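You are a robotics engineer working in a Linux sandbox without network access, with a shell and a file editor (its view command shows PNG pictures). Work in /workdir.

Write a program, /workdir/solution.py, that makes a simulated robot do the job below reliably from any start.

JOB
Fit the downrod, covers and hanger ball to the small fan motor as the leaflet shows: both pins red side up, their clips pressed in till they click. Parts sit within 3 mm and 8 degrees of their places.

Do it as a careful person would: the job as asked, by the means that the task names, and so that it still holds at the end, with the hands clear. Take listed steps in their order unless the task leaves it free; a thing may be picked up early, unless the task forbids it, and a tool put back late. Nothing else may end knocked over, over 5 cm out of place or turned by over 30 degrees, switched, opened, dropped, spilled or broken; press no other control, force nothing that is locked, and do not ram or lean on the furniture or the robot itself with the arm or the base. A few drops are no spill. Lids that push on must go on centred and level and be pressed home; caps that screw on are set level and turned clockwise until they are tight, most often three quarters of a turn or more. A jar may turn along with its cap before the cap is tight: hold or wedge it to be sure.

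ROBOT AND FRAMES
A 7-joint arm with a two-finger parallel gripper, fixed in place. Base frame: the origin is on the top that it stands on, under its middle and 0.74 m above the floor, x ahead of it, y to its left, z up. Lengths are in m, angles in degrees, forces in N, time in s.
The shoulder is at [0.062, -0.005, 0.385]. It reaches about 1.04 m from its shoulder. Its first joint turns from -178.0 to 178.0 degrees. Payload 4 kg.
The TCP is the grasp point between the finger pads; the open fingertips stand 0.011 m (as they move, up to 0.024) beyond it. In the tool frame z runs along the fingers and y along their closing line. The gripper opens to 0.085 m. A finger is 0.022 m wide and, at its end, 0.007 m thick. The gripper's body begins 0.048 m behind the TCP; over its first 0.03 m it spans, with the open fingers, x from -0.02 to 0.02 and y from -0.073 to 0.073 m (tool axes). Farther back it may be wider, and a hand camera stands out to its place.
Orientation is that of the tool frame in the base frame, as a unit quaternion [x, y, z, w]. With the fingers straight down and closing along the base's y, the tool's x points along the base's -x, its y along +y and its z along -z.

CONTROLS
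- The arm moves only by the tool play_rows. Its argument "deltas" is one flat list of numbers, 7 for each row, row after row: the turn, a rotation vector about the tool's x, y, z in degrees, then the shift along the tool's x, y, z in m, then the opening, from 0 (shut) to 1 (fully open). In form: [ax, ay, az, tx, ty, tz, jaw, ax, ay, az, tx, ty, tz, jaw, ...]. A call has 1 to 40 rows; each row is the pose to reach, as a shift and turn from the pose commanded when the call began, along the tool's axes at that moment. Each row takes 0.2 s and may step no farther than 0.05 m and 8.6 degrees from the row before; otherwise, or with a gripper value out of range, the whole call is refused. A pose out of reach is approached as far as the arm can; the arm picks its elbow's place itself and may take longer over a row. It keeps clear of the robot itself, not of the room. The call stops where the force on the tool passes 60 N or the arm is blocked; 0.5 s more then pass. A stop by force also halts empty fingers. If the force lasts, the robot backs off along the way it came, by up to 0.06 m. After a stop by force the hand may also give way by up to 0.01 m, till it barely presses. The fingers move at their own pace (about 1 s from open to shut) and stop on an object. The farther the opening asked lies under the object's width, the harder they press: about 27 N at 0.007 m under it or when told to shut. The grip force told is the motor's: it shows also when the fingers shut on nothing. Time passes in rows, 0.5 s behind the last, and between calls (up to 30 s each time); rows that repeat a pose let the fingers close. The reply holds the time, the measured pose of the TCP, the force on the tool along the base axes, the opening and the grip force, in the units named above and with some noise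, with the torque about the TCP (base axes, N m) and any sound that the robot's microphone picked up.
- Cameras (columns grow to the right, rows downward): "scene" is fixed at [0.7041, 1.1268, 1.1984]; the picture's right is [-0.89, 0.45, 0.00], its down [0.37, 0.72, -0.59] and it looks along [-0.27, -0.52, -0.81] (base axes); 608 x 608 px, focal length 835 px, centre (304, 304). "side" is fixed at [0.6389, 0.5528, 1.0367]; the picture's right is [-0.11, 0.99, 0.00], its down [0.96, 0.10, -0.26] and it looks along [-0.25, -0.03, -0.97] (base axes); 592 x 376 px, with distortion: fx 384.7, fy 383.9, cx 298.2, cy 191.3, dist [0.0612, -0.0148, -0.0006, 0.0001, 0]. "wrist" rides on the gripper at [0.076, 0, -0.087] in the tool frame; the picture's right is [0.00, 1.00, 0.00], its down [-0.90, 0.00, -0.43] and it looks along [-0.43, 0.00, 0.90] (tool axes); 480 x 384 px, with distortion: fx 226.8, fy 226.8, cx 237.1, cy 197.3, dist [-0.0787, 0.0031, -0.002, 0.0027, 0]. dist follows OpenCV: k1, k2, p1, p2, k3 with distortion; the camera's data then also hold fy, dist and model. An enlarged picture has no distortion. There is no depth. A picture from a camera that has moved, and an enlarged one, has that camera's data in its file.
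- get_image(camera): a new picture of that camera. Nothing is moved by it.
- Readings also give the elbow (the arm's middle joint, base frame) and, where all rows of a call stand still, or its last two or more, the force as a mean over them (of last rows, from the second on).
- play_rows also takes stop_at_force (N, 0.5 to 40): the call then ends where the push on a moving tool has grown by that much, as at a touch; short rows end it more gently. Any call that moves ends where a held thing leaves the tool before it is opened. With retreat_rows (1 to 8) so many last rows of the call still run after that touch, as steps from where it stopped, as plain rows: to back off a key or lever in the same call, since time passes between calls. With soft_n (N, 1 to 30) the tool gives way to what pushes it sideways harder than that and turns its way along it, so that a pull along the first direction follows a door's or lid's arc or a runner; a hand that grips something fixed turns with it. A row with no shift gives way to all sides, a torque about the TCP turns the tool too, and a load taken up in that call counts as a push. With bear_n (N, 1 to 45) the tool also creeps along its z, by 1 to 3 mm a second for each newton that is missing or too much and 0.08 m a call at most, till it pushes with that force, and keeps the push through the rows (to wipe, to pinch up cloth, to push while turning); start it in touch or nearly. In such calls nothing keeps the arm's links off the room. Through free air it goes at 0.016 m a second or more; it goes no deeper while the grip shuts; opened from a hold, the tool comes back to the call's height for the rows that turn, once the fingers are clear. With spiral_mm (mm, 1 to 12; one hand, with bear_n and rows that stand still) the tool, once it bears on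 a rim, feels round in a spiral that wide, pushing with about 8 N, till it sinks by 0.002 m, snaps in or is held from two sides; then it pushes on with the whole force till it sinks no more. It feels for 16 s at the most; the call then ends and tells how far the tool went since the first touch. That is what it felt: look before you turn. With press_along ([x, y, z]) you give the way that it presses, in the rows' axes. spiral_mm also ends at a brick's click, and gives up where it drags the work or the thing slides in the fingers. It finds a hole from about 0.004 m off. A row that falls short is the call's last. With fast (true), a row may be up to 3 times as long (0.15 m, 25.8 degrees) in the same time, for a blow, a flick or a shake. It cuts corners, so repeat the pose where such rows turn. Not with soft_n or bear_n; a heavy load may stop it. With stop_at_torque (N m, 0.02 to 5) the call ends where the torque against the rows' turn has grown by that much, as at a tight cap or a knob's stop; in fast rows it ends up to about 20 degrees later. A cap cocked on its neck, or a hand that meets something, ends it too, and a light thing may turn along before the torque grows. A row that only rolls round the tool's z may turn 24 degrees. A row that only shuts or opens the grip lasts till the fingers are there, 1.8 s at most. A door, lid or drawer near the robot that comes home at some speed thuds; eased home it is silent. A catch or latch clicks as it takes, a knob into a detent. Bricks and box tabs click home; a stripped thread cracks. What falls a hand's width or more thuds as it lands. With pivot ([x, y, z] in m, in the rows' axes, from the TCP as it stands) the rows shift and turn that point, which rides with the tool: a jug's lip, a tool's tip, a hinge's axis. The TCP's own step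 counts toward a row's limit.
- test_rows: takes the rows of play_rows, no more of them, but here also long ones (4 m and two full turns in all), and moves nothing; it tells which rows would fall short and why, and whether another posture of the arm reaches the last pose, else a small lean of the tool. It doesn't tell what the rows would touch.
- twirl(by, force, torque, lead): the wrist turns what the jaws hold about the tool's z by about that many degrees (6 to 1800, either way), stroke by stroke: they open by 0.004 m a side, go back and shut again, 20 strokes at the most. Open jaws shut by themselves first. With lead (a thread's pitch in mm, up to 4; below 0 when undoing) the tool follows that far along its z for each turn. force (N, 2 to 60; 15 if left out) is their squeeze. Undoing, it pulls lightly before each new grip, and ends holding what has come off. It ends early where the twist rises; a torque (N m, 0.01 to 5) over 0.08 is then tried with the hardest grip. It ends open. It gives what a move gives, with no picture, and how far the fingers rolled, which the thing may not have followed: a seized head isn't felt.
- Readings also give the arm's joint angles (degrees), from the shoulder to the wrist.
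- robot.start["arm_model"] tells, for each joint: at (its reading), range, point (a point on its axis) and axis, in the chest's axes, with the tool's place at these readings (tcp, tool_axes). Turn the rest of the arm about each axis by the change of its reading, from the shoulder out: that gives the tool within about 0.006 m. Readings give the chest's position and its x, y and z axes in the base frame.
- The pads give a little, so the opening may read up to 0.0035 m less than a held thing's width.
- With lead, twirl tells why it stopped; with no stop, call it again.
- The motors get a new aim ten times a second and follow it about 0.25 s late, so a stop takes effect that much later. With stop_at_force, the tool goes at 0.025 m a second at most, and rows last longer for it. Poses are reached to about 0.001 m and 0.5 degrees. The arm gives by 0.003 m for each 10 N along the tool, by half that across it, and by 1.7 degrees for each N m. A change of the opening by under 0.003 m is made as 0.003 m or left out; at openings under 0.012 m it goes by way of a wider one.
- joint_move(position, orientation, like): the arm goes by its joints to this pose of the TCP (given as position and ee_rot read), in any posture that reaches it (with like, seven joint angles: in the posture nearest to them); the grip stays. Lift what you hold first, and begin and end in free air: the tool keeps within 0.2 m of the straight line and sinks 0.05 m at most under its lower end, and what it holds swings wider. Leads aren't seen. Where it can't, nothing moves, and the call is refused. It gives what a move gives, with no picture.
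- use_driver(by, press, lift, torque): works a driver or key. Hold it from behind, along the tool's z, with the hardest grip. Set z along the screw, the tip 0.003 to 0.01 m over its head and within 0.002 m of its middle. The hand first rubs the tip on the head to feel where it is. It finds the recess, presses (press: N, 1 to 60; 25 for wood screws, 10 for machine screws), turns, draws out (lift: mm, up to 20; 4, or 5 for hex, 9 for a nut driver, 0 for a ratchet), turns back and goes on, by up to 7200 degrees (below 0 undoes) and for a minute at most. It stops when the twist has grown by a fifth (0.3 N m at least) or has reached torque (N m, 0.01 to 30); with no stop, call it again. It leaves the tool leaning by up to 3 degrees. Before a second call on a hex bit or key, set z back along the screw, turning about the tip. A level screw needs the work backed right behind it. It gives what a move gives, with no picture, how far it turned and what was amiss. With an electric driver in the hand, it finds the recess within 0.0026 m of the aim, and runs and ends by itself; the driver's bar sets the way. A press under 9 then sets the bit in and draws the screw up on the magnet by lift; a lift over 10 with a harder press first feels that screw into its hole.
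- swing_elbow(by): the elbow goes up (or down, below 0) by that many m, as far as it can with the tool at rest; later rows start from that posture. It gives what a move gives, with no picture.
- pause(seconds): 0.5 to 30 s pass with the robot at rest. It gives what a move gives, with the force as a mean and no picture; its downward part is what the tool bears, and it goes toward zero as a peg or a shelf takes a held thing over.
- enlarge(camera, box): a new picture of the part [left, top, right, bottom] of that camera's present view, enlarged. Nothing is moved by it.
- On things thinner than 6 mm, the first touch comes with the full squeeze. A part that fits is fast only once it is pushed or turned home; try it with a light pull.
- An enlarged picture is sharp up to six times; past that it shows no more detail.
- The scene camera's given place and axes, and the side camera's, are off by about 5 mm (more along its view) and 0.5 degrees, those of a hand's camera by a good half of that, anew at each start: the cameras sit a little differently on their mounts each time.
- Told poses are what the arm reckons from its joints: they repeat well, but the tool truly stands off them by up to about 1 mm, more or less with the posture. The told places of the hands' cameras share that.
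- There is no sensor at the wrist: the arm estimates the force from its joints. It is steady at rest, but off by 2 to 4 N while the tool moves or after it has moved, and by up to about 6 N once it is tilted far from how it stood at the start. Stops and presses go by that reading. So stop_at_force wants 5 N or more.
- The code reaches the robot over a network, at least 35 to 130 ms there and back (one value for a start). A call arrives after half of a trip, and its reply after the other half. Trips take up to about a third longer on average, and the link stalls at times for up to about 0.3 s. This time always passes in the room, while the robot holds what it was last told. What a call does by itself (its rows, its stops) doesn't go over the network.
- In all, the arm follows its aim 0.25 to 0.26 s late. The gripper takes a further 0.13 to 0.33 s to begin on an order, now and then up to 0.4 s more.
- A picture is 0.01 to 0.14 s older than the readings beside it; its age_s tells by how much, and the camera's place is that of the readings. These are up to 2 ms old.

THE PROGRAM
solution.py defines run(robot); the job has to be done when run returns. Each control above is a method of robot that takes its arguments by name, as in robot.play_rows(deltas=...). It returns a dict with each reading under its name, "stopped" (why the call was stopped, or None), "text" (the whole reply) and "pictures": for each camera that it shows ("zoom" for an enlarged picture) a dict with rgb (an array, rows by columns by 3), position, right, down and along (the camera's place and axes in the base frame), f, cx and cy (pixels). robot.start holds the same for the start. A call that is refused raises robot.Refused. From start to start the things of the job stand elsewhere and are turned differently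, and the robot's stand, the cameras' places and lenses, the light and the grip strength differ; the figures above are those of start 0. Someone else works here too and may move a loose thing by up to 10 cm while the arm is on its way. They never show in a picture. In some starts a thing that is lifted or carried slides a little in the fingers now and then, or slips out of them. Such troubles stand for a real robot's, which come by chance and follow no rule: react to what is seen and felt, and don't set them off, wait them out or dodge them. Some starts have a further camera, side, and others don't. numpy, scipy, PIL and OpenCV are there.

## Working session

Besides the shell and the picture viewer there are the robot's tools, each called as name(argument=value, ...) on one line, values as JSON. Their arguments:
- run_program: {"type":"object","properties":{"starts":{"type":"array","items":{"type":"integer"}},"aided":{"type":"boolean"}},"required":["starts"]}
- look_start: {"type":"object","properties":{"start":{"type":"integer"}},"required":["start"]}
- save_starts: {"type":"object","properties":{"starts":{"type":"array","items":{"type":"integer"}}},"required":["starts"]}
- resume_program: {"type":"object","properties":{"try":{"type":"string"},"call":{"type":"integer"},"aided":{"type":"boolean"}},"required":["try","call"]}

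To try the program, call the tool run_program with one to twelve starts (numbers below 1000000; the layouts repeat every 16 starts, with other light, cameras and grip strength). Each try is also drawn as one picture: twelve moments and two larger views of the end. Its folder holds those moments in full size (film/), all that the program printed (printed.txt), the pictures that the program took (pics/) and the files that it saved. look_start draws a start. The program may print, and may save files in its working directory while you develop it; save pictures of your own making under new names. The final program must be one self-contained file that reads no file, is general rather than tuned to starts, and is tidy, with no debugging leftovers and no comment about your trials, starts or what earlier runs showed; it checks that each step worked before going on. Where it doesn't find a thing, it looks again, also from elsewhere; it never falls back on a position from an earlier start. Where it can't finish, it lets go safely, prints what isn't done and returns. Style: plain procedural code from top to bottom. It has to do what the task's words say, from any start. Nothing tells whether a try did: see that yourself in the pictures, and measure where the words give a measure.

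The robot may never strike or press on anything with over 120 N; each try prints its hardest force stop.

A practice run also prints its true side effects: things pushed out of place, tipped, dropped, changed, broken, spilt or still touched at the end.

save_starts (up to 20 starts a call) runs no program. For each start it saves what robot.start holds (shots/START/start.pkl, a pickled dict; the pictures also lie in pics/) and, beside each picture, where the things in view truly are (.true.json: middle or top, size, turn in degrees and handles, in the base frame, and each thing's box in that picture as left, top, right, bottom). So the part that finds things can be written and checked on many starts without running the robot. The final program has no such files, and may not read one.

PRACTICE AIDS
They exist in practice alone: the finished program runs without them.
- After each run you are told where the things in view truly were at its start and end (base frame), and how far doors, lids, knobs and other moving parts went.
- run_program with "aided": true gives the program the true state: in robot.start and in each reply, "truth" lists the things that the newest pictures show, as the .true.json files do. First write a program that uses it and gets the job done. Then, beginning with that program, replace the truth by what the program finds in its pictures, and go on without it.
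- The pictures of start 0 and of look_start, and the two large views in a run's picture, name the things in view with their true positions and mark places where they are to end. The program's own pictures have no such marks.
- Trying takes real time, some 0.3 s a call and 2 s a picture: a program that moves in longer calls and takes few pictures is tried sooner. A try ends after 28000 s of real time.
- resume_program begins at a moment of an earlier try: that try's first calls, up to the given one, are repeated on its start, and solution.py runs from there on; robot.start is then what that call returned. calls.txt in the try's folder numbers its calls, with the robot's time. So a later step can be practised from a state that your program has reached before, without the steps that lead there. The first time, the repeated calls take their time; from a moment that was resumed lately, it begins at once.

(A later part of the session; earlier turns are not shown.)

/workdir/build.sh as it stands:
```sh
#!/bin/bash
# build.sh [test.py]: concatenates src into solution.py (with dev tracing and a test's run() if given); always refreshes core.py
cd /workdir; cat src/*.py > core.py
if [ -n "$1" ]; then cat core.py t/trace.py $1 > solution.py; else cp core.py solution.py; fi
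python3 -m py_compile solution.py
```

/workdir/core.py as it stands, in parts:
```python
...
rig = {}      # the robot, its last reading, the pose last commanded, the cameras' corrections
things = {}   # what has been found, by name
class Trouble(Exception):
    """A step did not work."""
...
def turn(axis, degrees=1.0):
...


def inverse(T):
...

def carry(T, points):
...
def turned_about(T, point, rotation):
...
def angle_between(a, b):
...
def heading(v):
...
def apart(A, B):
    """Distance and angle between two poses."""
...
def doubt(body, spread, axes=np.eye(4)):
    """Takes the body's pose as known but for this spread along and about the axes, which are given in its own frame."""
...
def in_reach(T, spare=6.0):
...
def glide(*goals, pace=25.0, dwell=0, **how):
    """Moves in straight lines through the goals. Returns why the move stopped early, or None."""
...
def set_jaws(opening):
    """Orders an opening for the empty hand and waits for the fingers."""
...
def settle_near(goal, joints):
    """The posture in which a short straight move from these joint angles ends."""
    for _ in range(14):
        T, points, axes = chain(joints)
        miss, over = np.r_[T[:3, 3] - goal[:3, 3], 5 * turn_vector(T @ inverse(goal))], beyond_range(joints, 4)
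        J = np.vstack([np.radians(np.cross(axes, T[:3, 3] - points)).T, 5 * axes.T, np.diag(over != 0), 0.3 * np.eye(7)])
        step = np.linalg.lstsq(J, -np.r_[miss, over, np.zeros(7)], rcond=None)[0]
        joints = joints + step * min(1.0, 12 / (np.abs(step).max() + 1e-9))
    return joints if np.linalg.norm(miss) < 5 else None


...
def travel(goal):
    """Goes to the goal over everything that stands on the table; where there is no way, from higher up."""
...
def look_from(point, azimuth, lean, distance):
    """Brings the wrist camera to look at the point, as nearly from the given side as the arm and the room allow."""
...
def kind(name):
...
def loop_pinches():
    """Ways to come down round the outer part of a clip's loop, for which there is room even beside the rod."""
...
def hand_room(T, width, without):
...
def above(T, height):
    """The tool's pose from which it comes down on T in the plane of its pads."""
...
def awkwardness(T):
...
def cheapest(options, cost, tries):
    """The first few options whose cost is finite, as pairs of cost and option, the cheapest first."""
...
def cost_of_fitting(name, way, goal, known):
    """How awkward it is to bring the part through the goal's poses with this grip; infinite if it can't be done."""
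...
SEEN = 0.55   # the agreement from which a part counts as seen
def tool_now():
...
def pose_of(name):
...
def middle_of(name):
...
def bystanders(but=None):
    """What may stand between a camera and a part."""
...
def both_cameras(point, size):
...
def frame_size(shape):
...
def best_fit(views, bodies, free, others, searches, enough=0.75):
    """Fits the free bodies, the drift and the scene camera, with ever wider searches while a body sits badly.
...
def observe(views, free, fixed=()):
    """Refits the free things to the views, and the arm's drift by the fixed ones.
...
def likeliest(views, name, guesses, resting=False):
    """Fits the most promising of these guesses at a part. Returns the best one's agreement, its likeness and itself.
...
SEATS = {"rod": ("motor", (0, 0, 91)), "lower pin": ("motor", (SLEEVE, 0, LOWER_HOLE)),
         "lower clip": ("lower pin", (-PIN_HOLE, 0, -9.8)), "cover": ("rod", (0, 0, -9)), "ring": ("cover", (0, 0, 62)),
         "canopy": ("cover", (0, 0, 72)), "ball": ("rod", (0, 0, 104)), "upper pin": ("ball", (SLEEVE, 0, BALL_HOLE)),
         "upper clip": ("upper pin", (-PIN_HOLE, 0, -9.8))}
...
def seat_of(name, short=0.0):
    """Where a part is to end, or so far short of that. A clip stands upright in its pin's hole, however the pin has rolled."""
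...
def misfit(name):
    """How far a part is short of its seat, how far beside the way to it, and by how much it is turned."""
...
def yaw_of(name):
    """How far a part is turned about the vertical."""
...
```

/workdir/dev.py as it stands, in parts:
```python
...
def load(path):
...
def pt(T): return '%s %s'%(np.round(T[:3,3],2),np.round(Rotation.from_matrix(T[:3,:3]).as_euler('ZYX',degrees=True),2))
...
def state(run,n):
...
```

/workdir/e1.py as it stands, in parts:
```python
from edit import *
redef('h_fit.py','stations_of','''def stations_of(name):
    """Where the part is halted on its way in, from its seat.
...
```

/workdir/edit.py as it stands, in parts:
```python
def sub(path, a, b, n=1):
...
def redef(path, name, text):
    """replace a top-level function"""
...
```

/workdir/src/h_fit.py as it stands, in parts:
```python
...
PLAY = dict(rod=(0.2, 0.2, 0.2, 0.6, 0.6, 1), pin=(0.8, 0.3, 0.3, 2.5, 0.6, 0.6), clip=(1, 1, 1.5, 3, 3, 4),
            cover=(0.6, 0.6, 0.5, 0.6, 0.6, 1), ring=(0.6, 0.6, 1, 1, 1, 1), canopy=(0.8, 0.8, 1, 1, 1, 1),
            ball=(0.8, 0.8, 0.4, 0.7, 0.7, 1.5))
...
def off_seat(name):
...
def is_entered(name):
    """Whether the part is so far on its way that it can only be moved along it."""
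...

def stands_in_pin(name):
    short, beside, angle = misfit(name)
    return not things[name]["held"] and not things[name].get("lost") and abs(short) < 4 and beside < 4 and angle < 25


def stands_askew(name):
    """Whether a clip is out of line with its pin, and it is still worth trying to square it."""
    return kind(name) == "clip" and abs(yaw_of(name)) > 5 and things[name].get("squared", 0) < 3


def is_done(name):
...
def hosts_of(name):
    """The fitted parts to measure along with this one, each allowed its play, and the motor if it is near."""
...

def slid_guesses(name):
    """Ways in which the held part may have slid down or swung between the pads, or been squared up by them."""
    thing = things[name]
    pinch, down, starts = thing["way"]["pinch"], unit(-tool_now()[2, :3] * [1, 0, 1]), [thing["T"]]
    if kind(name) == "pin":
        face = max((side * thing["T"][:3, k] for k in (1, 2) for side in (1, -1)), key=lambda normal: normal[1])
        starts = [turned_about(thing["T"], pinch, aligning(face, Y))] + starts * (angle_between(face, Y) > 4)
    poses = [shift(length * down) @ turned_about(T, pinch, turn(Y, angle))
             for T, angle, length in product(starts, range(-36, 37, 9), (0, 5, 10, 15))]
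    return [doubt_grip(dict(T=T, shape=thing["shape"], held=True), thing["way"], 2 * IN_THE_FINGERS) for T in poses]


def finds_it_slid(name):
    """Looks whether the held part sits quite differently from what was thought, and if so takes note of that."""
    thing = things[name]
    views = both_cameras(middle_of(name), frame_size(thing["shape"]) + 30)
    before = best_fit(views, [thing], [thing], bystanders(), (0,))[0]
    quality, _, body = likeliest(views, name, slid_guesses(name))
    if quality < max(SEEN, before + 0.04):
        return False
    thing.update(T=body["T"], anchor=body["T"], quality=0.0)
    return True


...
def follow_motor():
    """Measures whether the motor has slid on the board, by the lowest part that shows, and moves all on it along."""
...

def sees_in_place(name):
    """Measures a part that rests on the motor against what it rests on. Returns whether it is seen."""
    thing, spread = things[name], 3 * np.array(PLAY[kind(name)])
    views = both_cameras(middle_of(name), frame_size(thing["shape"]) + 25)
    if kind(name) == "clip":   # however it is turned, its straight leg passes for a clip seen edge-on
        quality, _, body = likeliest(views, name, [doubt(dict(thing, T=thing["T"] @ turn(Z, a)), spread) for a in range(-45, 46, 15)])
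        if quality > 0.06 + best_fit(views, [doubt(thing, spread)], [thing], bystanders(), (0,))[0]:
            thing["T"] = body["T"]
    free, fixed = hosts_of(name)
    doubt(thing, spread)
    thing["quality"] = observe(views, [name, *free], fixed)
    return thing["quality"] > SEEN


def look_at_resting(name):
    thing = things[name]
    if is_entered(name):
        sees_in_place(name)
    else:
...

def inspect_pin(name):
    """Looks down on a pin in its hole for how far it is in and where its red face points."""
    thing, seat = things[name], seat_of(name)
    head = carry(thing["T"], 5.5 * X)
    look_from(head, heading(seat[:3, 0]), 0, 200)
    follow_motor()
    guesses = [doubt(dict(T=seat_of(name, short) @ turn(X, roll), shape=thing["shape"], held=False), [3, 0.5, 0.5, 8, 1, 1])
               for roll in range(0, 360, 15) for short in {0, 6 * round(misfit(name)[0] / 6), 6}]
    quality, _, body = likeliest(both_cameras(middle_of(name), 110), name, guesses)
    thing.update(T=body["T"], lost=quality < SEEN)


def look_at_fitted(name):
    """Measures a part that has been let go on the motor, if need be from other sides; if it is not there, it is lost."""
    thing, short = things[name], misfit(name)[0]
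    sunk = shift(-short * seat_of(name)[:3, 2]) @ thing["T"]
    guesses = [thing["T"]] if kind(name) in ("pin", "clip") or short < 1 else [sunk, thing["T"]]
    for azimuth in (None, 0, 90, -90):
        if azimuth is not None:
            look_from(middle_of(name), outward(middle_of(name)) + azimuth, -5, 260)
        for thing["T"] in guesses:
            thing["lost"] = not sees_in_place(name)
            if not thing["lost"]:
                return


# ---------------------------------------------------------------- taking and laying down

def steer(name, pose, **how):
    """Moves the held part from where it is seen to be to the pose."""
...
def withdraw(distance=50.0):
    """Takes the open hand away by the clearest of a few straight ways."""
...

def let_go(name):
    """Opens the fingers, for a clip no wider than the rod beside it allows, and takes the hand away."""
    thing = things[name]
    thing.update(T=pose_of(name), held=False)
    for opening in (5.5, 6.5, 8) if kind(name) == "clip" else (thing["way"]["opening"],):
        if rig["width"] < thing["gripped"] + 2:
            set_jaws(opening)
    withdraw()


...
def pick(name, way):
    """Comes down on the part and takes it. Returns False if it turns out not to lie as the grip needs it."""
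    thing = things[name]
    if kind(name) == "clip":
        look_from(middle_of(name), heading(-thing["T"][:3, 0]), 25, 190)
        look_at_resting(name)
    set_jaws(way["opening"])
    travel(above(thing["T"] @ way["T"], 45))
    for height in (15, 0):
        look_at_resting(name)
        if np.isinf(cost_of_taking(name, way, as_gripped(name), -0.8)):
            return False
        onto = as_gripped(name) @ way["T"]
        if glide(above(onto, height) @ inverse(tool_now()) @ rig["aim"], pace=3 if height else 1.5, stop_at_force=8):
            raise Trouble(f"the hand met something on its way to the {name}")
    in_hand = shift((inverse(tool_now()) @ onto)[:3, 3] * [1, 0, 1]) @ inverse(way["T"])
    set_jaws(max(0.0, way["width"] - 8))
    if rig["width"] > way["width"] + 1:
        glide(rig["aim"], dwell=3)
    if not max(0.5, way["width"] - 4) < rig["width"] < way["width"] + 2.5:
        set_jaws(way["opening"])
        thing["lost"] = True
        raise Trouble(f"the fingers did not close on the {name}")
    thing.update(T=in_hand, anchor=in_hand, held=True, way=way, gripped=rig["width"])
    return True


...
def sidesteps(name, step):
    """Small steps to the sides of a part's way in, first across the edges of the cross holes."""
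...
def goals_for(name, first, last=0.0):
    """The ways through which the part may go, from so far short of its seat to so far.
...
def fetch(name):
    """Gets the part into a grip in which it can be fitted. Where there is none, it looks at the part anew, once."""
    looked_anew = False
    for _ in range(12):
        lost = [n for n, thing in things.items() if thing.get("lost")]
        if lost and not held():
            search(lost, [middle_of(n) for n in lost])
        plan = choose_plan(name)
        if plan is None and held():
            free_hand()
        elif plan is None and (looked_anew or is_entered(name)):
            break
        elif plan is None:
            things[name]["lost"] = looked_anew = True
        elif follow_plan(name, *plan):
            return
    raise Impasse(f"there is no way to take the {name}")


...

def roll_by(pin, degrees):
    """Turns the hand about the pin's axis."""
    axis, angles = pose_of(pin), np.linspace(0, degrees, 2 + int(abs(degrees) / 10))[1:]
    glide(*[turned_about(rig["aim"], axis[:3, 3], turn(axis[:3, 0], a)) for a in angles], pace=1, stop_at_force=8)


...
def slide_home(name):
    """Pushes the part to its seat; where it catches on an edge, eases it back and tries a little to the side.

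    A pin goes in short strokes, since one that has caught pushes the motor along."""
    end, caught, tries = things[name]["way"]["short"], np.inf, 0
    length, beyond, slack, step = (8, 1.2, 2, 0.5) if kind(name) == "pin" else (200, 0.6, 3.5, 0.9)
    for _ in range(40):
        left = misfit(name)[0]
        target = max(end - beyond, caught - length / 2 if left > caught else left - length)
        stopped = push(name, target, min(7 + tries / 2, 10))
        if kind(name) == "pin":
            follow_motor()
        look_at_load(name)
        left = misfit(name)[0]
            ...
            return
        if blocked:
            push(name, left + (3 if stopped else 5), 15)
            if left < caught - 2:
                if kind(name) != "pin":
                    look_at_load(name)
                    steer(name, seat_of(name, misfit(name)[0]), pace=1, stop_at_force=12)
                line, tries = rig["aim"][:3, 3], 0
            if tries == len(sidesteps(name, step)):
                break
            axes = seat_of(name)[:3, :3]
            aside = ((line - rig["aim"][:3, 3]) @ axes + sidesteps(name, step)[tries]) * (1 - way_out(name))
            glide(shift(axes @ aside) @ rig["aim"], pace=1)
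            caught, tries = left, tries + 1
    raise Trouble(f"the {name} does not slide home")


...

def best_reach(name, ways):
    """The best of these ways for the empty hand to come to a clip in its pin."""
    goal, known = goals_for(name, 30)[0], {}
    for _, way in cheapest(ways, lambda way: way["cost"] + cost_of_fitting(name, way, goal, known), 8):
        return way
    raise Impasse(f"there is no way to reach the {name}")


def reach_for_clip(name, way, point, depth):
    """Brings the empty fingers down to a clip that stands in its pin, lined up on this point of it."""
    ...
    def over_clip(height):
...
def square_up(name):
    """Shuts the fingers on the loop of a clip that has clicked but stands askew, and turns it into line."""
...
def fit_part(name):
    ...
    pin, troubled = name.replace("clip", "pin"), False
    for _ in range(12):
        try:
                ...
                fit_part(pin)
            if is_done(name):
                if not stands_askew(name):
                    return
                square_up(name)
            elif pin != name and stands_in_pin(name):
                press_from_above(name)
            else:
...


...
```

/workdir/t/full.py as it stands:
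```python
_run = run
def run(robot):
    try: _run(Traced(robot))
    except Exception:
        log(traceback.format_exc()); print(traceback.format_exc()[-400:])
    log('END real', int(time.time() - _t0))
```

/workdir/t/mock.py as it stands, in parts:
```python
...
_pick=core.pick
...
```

```bash
cd /workdir && ./build.sh t/full.py && cat > t/sq1.py <<'E'
from dev import *
import sys,glob
for run,name in (('025_start176','upper clip'),('025_start178','lower clip')):
    st=sorted(glob.glob(f'runs/{run}/state*.pkl'))[-1]; state(run,int(st[-7:-4]))
    d=pickle.load(open(sorted(glob.glob(f'runs/{run}/view*.pkl'))[-1],'rb'))
    for k,(T,h) in d['things'].items(): things[k].update(T=T,held=h)
    print(run,misfit(name),yaw_of(name),misfit(SEATS[name][0]))
    for w in loop_pinches():
        T=seat_of(name)@w['T']
        print(round(w['cost'],1),pt(w['T']),'room %.1f %.1f'%(hand_room(T,7,[name]),hand_room(T,10.5,[name])),'up30 %.1f'%hand_room(seat_of(name,30)@w['T'],7,[name]),in_reach(T),'%.0f'%awkwardness(T))
E
python3 -m t.sq1
```

```text
025_start176 (0.618018139642345, 3.436288925422744, 14.319989575683808) 12.11211779620323 (0.7326628034430769, 0.34218832277883704, 0.6568810573442317)
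49.0 [-0.   20.4  54.88] [ 90.  12. 180.] room 2.5 2.2 up30 32.5 True 18
49.0 [ 0.   20.4  54.88] [-90. -12. 180.] room 2.5 2.2 up30 32.5 True 15
53.3 [-0.   24.91 50.74] [ 90.  25. 180.] room 0.7 0.2 up30 30.3 True 17
53.3 [ 0.   24.91 50.74] [-90. -25. 180.] room 0.7 0.2 up30 30.3 True 20
55.7 [-0.   26.92 48.12] [ 90.  32. 180.] room -0.4 -1.0 up30 28.8 True 17
55.7 [ 0.   26.92 48.12] [-90. -32. 180.] room -0.4 -1.0 up30 28.8 True 23
58.3 [-0.   28.81 44.86] [ 90.  40. 180.] room -1.4 -2.0 up30 25.8 True 17
58.3 [ 0.   28.81 44.86] [-90. -40. 180.] room -1.4 -2.0 up30 25.8 True 26
59.0 [-0.   21.4  54.88] [ 90.  12. 180.] room 2.6 2.4 up30 32.6 True 18
59.0 [ 0.   21.4  54.88] [-90. -12. 180.] room 2.6 2.4 up30 32.6 True 15
63.3 [-0.   25.91 50.74] [ 90.  25. 180.] room 0.9 0.7 up30 30.8 True 17
63.3 [ 0.   25.91 50.74] [-90. -25. 180.] room 0.9 0.7 up30 30.8 True 20
65.7 [-0.   27.92 48.12] [ 90.  32. 180.] room 0.2 -0.6 up30 29.4 True 17
65.7 [ 0.   27.92 48.12] [-90. -32. 180.] room 0.2 -0.6 up30 29.4 True 23
68.3 [-0.   29.81 44.86] [ 90.  40. 180.] room -1.0 -1.6 up30 26.7 True 17
68.3 [ 0.   29.81 44.86] [-90. -40. 180.] room -1.0 -1.6 up30 26.7 True 26
69.0 [-0.   22.4  54.88] [ 90.  12. 180.] room 3.0 2.6 up30 33.0 True 18
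69.0 [ 0.   22.4  54.88] [-90. -12. 180.] room 3.0 2.6 up30 33.0 True 15
73.3 [-0.   26.91 50.74] [ 90.  25. 180.] room 1.4 0.8 up30 31.3 True 17
73.3 [ 0.   26.91 50.74] [-90. -25. 180.] room 1.4 0.8 up30 31.3 True 20
75.7 [-0.   28.92 48.12] [ 90.  32. 180.] room 0.6 -0.2 up30 30.0 True 17
75.7 [ 0.   28.92 48.12] [-90. -32. 180.] room 0.6 -0.2 up30 30.0 True 23
78.3 [-0.   30.81 44.86] [ 90.  40. 180.] room -0.4 -1.0 up30 27.5 True 17
78.3 [ 0.   30.81 44.86] [-90. -40. 180.] room -0.4 -1.0 up30 27.5 True 26
025_start178 (1.4210854715202004e-14, 0.0, 2.212663519580485e-17) -1.6770117423316538e-17 (0.36860525804138433, 1.1212971418093058, 4.196364837598649)
49.0 [-0.   20.4  54.88] [ 90.  12. 180.] room -1.2 -1.0 up30 -1.2 True 12
49.0 [ 0.   20.4  54.88] [-90. -12. 180.] room -1.2 -1.0 up30 -1.2 True 21
53.3 [-0.   24.91 50.74] [ 90.  25. 180.] room 0.2 -1.2 up30 0.2 True 12
53.3 [ 0.   24.91 50.74] [-90. -25. 180.] room 0.2 -1.2 up30 0.2 True 24
55.7 [-0.   26.92 48.12] [ 90.  32. 180.] room 0.2 -1.2 up30 0.2 True 12
55.7 [ 0.   26.92 48.12] [-90. -32. 180.] room 0.2 -1.2 up30 0.2 True 26
58.3 [-0.   28.81 44.86] [ 90.  40. 180.] room 0.2 -1.2 up30 0.2 True 12
58.3 [ 0.   28.81 44.86] [-90. -40. 180.] room 0.2 -1.2 up30 0.2 True 27
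59.0 [-0.   21.4  54.88] [ 90.  12. 180.] room -1.0 -1.2 up30 -1.0 True 12
59.0 [ 0.   21.4  54.88] [-90. -12. 180.] room -1.0 -1.2 up30 -1.0 True 21
63.3 [-0.   25.91 50.74] [ 90.  25. 180.] room 0.6 -1.0 up30 0.6 True 12
63.3 [ 0.   25.91 50.74] [-90. -25. 180.] room 0.6 -1.0 up30 0.6 True 24
65.7 [-0.   27.92 48.12] [ 90.  32. 180.] room 0.6 -1.0 up30 0.6 True 12
65.7 [ 0.   27.92 48.12] [-90. -32. 180.] room 0.6 -1.0 up30 0.6 True 26
68.3 [-0.   29.81 44.86] [ 90.  40. 180.] room 0.4 -1.0 up30 0.6 True 12
68.3 [ 0.   29.81 44.86] [-90. -40. 180.] room 0.4 -1.0 up30 0.6 True 27
69.0 [-0.   22.4  54.88] [ 90.  12. 180.] room -0.6 -0.6 up30 -0.6 True 12
69.0 [ 0.   22.4  54.88] [-90. -12. 180.] room -0.6 -0.6 up30 -0.6 True 21
73.3 [-0.   26.91 50.74] [ 90.  25. 180.] room 1.0 -0.4 up30 1.2 True 12
73.3 [ 0.   26.91 50.74] [-90. -25. 180.] room 1.2 -0.4 up30 1.2 True 24
75.7 [-0.   28.92 48.12] [ 90.  32. 180.] room 1.2 -0.4 up30 1.2 True 12
75.7 [ 0.   28.92 48.12] [-90. -32. 180.] room 1.2 -0.4 up30 1.2 True 26
78.3 [-0.   30.81 44.86] [ 90.  40. 180.] room 0.9 -0.4 up30 1.2 True 12
78.3 [ 0.   30.81 44.86] [-90. -40. 180.] room 0.9 -0.4 up30 1.2 True 27
```

```bash
cd /workdir && cp -r src src_025 && cat edit.py && cat > /tmp/e.py <<'E'
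import sys; sys.path.insert(0,'/workdir')
from edit import *
# fingers clear before the jaws move
sub('h_fit.py','''def let_go(name):''','''def ready_jaws(opening):
    """Orders an opening for the empty hand, once nothing stands between the fingers or close beside them."""
    for _ in range(5):
        if min(hand_room(tool_now(), width, ["table"]) for width in np.linspace(rig["width"], opening, 8)) > 5:
            break
        withdraw(35)
    set_jaws(opening)


def let_go(name):''')
sub('h_fit.py','''    set_jaws(way["opening"])
    travel(above(thing["T"] @ way["T"], 45))''','''    ready_jaws(way["opening"])
    travel(above(thing["T"] @ way["T"], 45))''')
sub('h_fit.py','''    set_jaws(way["opening"])
    travel(over_clip(35))''','''    ready_jaws(way["opening"])
    travel(over_clip(35))''')
# pins in their holes
sub('h_fit.py','''def stands_in_pin(name):''','''def lies_in_hole(name):
    """Whether this is a pin so far in that it can only slide and roll."""
    return kind(name) == "pin" and is_entered(name) and misfit(name)[0] < 30


def stands_in_pin(name):''')
sub('h_fit.py','''def slid_guesses(name):
    """Ways in which the held part may have slid down or swung between the pads, or been squared up by them."""
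    thing = things[name]
''','''def rolled_guesses(name):
    """Ways in which a pin may lie in its hole."""
    thing, short = things[name], misfit(name)[0]
    frame = inverse(tool_now()) if thing["held"] else np.eye(4)
    poses = [frame @ seat_of(name, s) @ turn(X, roll) for s in {0, 6, 3 * round(short / 3)} for roll in range(0, 360, 15)]
    return [doubt(dict(T=T, shape=thing["shape"], held=thing["held"]), [3, 0.5, 0.5, 8, 1, 1]) for T in poses]


def slid_guesses(name):
    """Ways in which the held part may have slid down or swung between the pads, or been squared up by them."""
    thing = things[name]
''')
sub('h_fit.py','''likeliest(views, name, slid_guesses(name))''','''likeliest(views, name, rolled_guesses(name) if lies_in_hole(name) else slid_guesses(name))''')
redef('h_fit.py','sees_in_place','''def sees_in_place(name):
    """Measures a part that rests on the motor against what it rests on. Returns whether it is seen.

    A pin may have rolled. A clip may have turned, and its straight leg alone would pass for a clip seen edge-on."""
    thing, spread = things[name], 3 * np.array(PLAY[kind(name)])
    views = both_cameras(middle_of(name), frame_size(thing["shape"]) + 25)
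    if kind(name) == "clip" or lies_in_hole(name):
        before = best_fit(views, [doubt(thing, spread)], [thing], bystanders(), (0,))[0]
        if kind(name) == "clip" or before < 0.75:
            turned = [doubt(dict(thing, T=thing["T"] @ turn(Z, yaw)), spread) for yaw in range(-45, 46, 15)]
            quality, _, body = likeliest(views, name, turned if kind(name) == "clip" else rolled_guesses(name))
            if quality > before + 0.06:
                thing["T"] = body["T"]
    free, fixed = hosts_of(name)
    doubt(thing, spread)
    thing["quality"] = observe(views, [name, *free], fixed)
    return thing["quality"] > SEEN
''')
redef('h_fit.py','inspect_pin','''def inspect_pin(name):
    """Looks down on a pin in its hole for how far it is in and where its red face points."""
    look_from(carry(things[name]["T"], 5.5 * X), heading(seat_of(name)[:3, 0]), 0, 200)
    follow_motor()
    quality, _, body = likeliest(both_cameras(middle_of(name), 110), name, rolled_guesses(name))
    things[name].update(T=body["T"], lost=quality < SEEN)
''')
sub('h_fit.py','''            if not thing["lost"]:
                return


# ----''','''            if not thing["lost"]:
                return
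    if lies_in_hole(name):
        inspect_pin(name)


# ----''')
redef('h_fit.py','roll_by','''def roll_by(pin, degrees):
    """Turns the hand about the axis of the pin's hole."""
    head, axis, angles = pose_of(pin)[:3, 3], seat_of(pin)[:3, 0], np.linspace(0, degrees, 2 + int(abs(degrees) / 10))[1:]
    glide(*[turned_about(rig["aim"], head, turn(axis, angle)) for angle in angles], pace=1, stop_at_force=8)
''')
sub('h_fit.py','''    end, caught, tries = things[name]["way"]["short"], np.inf, 0
''','''    end, caught, tries, stood = things[name]["way"]["short"], np.inf, 0, things["motor"]["T"]
''')
sub('h_fit.py','''            if tries == len(sidesteps(name, step)):''','''            if tries == len(sidesteps(name, step)) or apart(stood, things["motor"]["T"])[0] > 15:''')
redef('h_fit.py','best_reach','''def best_reach(name, ways):
    """The best of these ways for the empty hand to come to a clip in its pin; a tight one only if there is no other."""
    goal = goals_for(name, 30)[0]
    for slack in (0, 1, 2, 3):
        for _, way in cheapest(ways, lambda way: way["cost"] + cost_of_fitting(name, dict(way, slack=slack), goal, {}), 8):
            return way
    raise Trouble(f"there is no way to reach the {name}")
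''')
E
python3 /tmp/e.py && sed -n '/^def square_up/,/^def click_home/p' src/h_fit.py
```

```text
def sub(path, a, b, n=1):
    path='/workdir/src/'+path if '/' not in path else path
    s=open(path).read(); assert s.count(a)==1 or (n==0 and s.count(a)), (path,s.count(a),a); open(path,'w').write(s.replace(a,b))
def redef(path, name, text):
    """replace a top-level function"""
    import re
    path='/workdir/src/'+path; s=open(path).read()
    m=re.search(r'^def %s\(.*?(?=^\S|\Z)'%name, s, re.S|re.M); 
    a=s.index('def %s('%name); m=re.compile(r'\n(?=\S)').search(s,a+4); b=m.end() if m else len(s)
    open(path,'w').write(s[:a]+(text.strip('\n')+('\n\n\n' if m else '\n') if text else '')+s[b:])
def square_up(name):
    """Shuts the fingers on the loop of a clip that has clicked but stands askew, and turns it into line."""
    thing, square, yaw = things[name], best_reach(name, loop_pinches()), yaw_of(name)
    thing["squared"] = thing.get("squared", 0) + 1
    way = best_reach(name, [dict(square, T=turn(Z, a) @ square["T"], cost=20 * abs(a - yaw), yaw=a) for a in np.linspace(yaw, 0, 6)])
    reach_for_clip(name, way, 24 * Z, 0)
    set_jaws(0)
    glide(turned_about(rig["aim"], carry(thing["T"], 24 * Z), turn(Z, -way["yaw"])), pace=1, dwell=3, stop_at_force=8)
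    thing.update(T=inverse(tool_now()) @ seat_of(name), held=True, gripped=rig["width"])
    let_go(name)
    look_at_fitted(name)


def click_home(name):
```

```bash
cd /workdir && cat > /tmp/e.py <<'E'
import sys; sys.path.insert(0,'/workdir')
from edit import *
redef('h_fit.py','square_up','''def square_up(name):
    """Shuts the fingers on the loop of a clip that stands askew in its pin, and turns it into line."""
    thing, yaw = things[name], yaw_of(name)
    thing["squared"] = thing.get("squared", 0) + 1
    square = best_reach(name, loop_pinches())
    way = best_reach(name, [dict(square, T=turn(Z, a) @ square["T"], cost=20 * abs(a - yaw), yaw=a)
                            for a in np.linspace(yaw, 0, 6)])
    reach_for_clip(name, way, 24 * Z, 0)
    set_jaws(0)
    glide(turned_about(rig["aim"], carry(thing["T"], 24 * Z), turn(Z, -way["yaw"])), pace=1, dwell=3, stop_at_force=8)
    thing.update(T=inverse(tool_now()) @ seat_of(name, misfit(name)[0]), held=True, gripped=rig["width"])
    let_go(name)
    look_at_fitted(name)
''')
redef('h_fit.py','stands_in_pin','''def stands_in_pin(name):
    """Whether this is a clip that has been let go with its leg in the pin's hole."""
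    thing, (short, beside, _) = things[name], misfit(name)
    upright = angle_between(off_seat(name)[:3, 2], Z) < 20 and abs(yaw_of(name)) < 35
    return kind(name) == "clip" and not thing["held"] and not thing.get("lost") and abs(short) < 4 and beside < 4 and upright
''')
redef('h_fit.py','stands_askew','''def stands_askew(name):
    """Whether a clip is out of line with its pin, and it is still worth trying to square it."""
    return stands_in_pin(name) and abs(yaw_of(name)) > 5 and things[name].get("squared", 0) < 4
''')
sub('h_fit.py','''            if is_done(name):
                if not stands_askew(name):
                    return
                square_up(name)
            elif pin != name and stands_in_pin(name):
''','''            if stands_askew(name):
                square_up(name)
            elif is_done(name):
                return
            elif stands_in_pin(name):
''')
sub('h_fit.py','''    for _ in range(12):
        try:
            if troubled:''','''    for _ in range(14):
        try:
            if troubled:''')
E
python3 /tmp/e.py && ./build.sh t/full.py && cat t/mock.py | head -70
```

```text
# kinematic dry run of the whole job on true layouts: perfect vision, joint_move always follows `like`
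import sys,time,core
from dev import *
class Mock:
    class Refused(Exception): pass
    def reply(s,T,q,w=None):
        s.T,s.q=T,q
        return {'position':T[:3,3]/1000,'ee_rot':Rotation.from_matrix(T[:3,:3]).as_quat(),'width':s.w/1000,'joint angles':q,'force':[0,0,0],'stopped':None,'heard':'snap'}
    def joint_move(s,position,like,orientation):
        T=shift(np.array(position)*1000); T[:3,:3]=Rotation.from_quat(orientation).as_matrix(); q=np.array(like)
        P=[chain(x)[0] for x in np.linspace(s.q,q,12)]
        s.notes.append((max(p[2,3] for p in P),max(p[2,2] for p in P),np.abs(q-s.q).max(),held(),np.round(q).astype(int)))
        return s.reply(T,q)
    def play_rows(s,deltas,**k):
        T0,q=s.T,s.q
        for r in np.reshape(deltas,(-1,7)):
            T=T0@shift(r[3:6]*1000)@turn(r[:3]); q2=settle_near(T,q)
            if q2 is None or beyond_range(q2,-0.5).any(): s.bad.append((s.step,None if q2 is None else np.round(q2).astype(int)))
            q=q if q2 is None else q2
        s.w=max(r[6]*85,s.hold)
        return s.reply(T,q)
    def pause(s,seconds): return s.reply(s.T,s.q)
core.observe=lambda *a,**k: 0.9
core.both_cameras=lambda *a: [None,None]
core.likeliest=lambda v,n,g,**k:(0,0,g[0])
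core.best_fit=lambda *a,**k:(0.9,[])
core.recognise=lambda *a,**k: True
_share=core.share_in_sight
core.share_in_sight=lambda v,n: 1.0 if v is None else _share(v,n)
_st=core.stations_of
def st(name):
    r=_st(name)
    if 'clip' in name and r[0][2]!=44: print('   ',name,'station',r[0],core.shows_clip(name,[s for s in r if s[0]<0]),'cam',np.round(carry(inverse(kit()),camera_pose(rig['cameras']['scene'])[:3,3])))
    if name=='ball': print('    ball stations',len(r))
    return r
core.stations_of=st
_pt=core.plan_taking
def pt_(name,goals,*a):
    r=_pt(name,goals,*a)
    if r and (r[2] is not None or r[1]['short']): print('   ',name,'relay' if r[2] is not None else 'short',pt(inverse(kit())@r[2]) if r[2] is not None else '',('makeshift' if r[0]['makeshift'] else ''),'w %.0f'%r[0]['width'],pt(r[0]['T']))
    return r
core.plan_taking=pt_
_pick=core.pick
def pick(name,way):
    m=rig['robot']; m.hold=way['width']; return _pick(name,way)
core.pick=pick
def click_home(name): push(name,0,5); things[name]['clicked']=True
core.click_home=click_home
for n in map(int,sys.argv[1:]):
    world(n); m=Mock(); m.T,m.q,m.w,m.hold,m.notes,m.bad=rig['tool'],rig['joints'],85,0,[],[]; rig['robot']=m
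    for a,b in (('pin 1','lower pin'),('pin 2','upper pin'),('clip 1','lower clip'),('clip 2','upper clip')): things[b]=things.pop(a)
    t=time.process_time(); print("layout",n,flush=True)
    try:
        m.step='over'; over(-230,-50)
        for name in SEATS:
            m.step=name; m.notes=[]; fit_part(name)
            for z,up,dq,h,q in m.notes:
                if up>-0.2 or dq>250 or (h and z>450): print('   ',name,'held' if h else 'free','z %.0f up %.2f dq %.0f'%(z,up,dq),q)
    except Trouble as e: print('   FAILED',name,e)
    seen=set(); print('   bad',[b for b in m.bad if not (b[0] in seen or seen.add(b[0]))],'cpu %.0f'%(time.process_time()-t),flush=True)
```

```bash
cd /workdir && python3 - <<'E'
s=open('t/mock.py').read()
s=s.replace("""        s.w=max(r[6]*85,s.hold)
""","""            if s.step in SEATS:
                w1=max(r[6]*85,s.hold)
                c=min(hand_room(T,w,[s.step]) for w in np.linspace(s.w,w1,1 if abs(w1-s.w)<1 else 8))
                if c<s.least.get(s.step,(9,))[0]: s.least[s.step]=(round(c,1),sys._getframe(2).f_code.co_name,sys._getframe(3).f_code.co_name)
        s.w=max(r[6]*85,s.hold)
""").replace("rig['robot']=m","rig['robot']=m; m.least={}").replace("    seen=set(); print(","    print('   least',{k:v for k,v in m.least.items() if v[0]<1})\n    seen=set(); print(")
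s=s.replace("m=rig['robot']; m.hold=way['width']; return _pick(name,way)","m=rig['robot']; m.hold=0; m.next=way['width']; return _pick(name,way)")
s=s.replace("core.pick=pick\n","""core.pick=pick
_sj=core.set_jaws
def sj(o):
    m=rig['robot']
    if sys._getframe(1).f_code.co_name=='_pick' or sys._getframe(1).f_code.co_name=='pick': m.hold=m.next
    _sj(o)
core.set_jaws=sj
""")
open('t/mock.py','w').write(s)
E
(timeout 550 python3 -m t.mock 0 2 10 > /tmp/m1.txt 2>&1 &) ; timeout 550 python3 -m t.mock 5 7 13 > /tmp/m2.txt 2>&1; sleep 20; cat /tmp/m1.txt /tmp/m2.txt | cut -c1-330
```

```text
layout 0
    lower pin short   w 12 [18.61  0.   18.61] [  0.  18. 180.]
    ball stations 5
   least {'lower pin': (0.4, 'push', 'slide_home'), 'lower clip': (-0.4, 'set_jaws', 'sj'), 'ring': (0.6, 'push', 'slide_home'), 'upper pin': (0.4, 'push', 'slide_home')}
   bad [] cpu 76
layout 2
    ball stations 5
   least {'lower pin': (0.2, 'set_jaws', 'sj'), 'lower clip': (-0.4, 'set_jaws', 'sj'), 'ring': (0.6, 'push', 'slide_home'), 'upper pin': (0.4, 'push', 'slide_home')}
   bad [] cpu 58
layout 10
    lower pin short   w 12 [18.61  0.   18.61] [  0.  18. 180.]
    ball stations 5
   least {'lower pin': (0.4, 'push', 'slide_home'), 'lower clip': (0.4, 'set_jaws', 'sj'), 'ring': (0.6, 'push', 'slide_home'), 'upper pin': (0.4, 'push', 'slide_home')}
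   bad [] cpu 74
layout 5
    lower pin relay [  81.39 -155.83   16.51] [-85.   -6.6   0. ]  w 12 [11.5   0.   21.75] [  0.   0. 180.]
    ball stations 5
    upper pin relay [  84.13 -155.4    15.42] [-75.  -5.  90.]  w 14 [11.5  23.24 -0.  ] [ 0.  0. 90.]
    upper pin relay [  91.24 -151.24   16.51] [-45.   -6.6   0. ] makeshift w 11 [ 5.5  21.25 19.83] [-90. -45. 180.]
   least {'lower pin': (0.4, 'push', 'slide_home'), 'lower clip': (-0.4, 'set_jaws', 'sj'), 'ring': (0.6, 'push', 'slide_home'), 'upper pin': (0.4, 'set_jaws', 'sj')}
   bad [] cpu 87
layout 7
    lower pin relay [  69.78 -152.18   16.51] [-130.    -6.6    0. ]  w 12 [ 0.98 -0.   21.27] [180.  12. 180.]
    ball stations 5
   least {'lower pin': (0.4, 'push', 'slide_home'), 'lower clip': (-0.4, 'set_jaws', 'sj'), 'ring': (0.6, 'push', 'slide_home'), 'upper pin': (0.4, 'push', 'slide_home')}
   bad [] cpu 73
layout 13
    ball stations 5
   least {'lower pin': (0.4, 'push', 'slide_home'), 'lower clip': (-0.4, 'set_jaws', 'sj'), 'ring': (0.6, 'push', 'slide_home'), 'upper pin': (0.4, 'push', 'slide_home')}
   bad [] cpu 65
```

```bash
cd /workdir && ./build.sh t/full.py && cp -r src src_026 && df -h /workdir | tail -1
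```

```text
/dev/vda        252G   12G   70G  15% /
```

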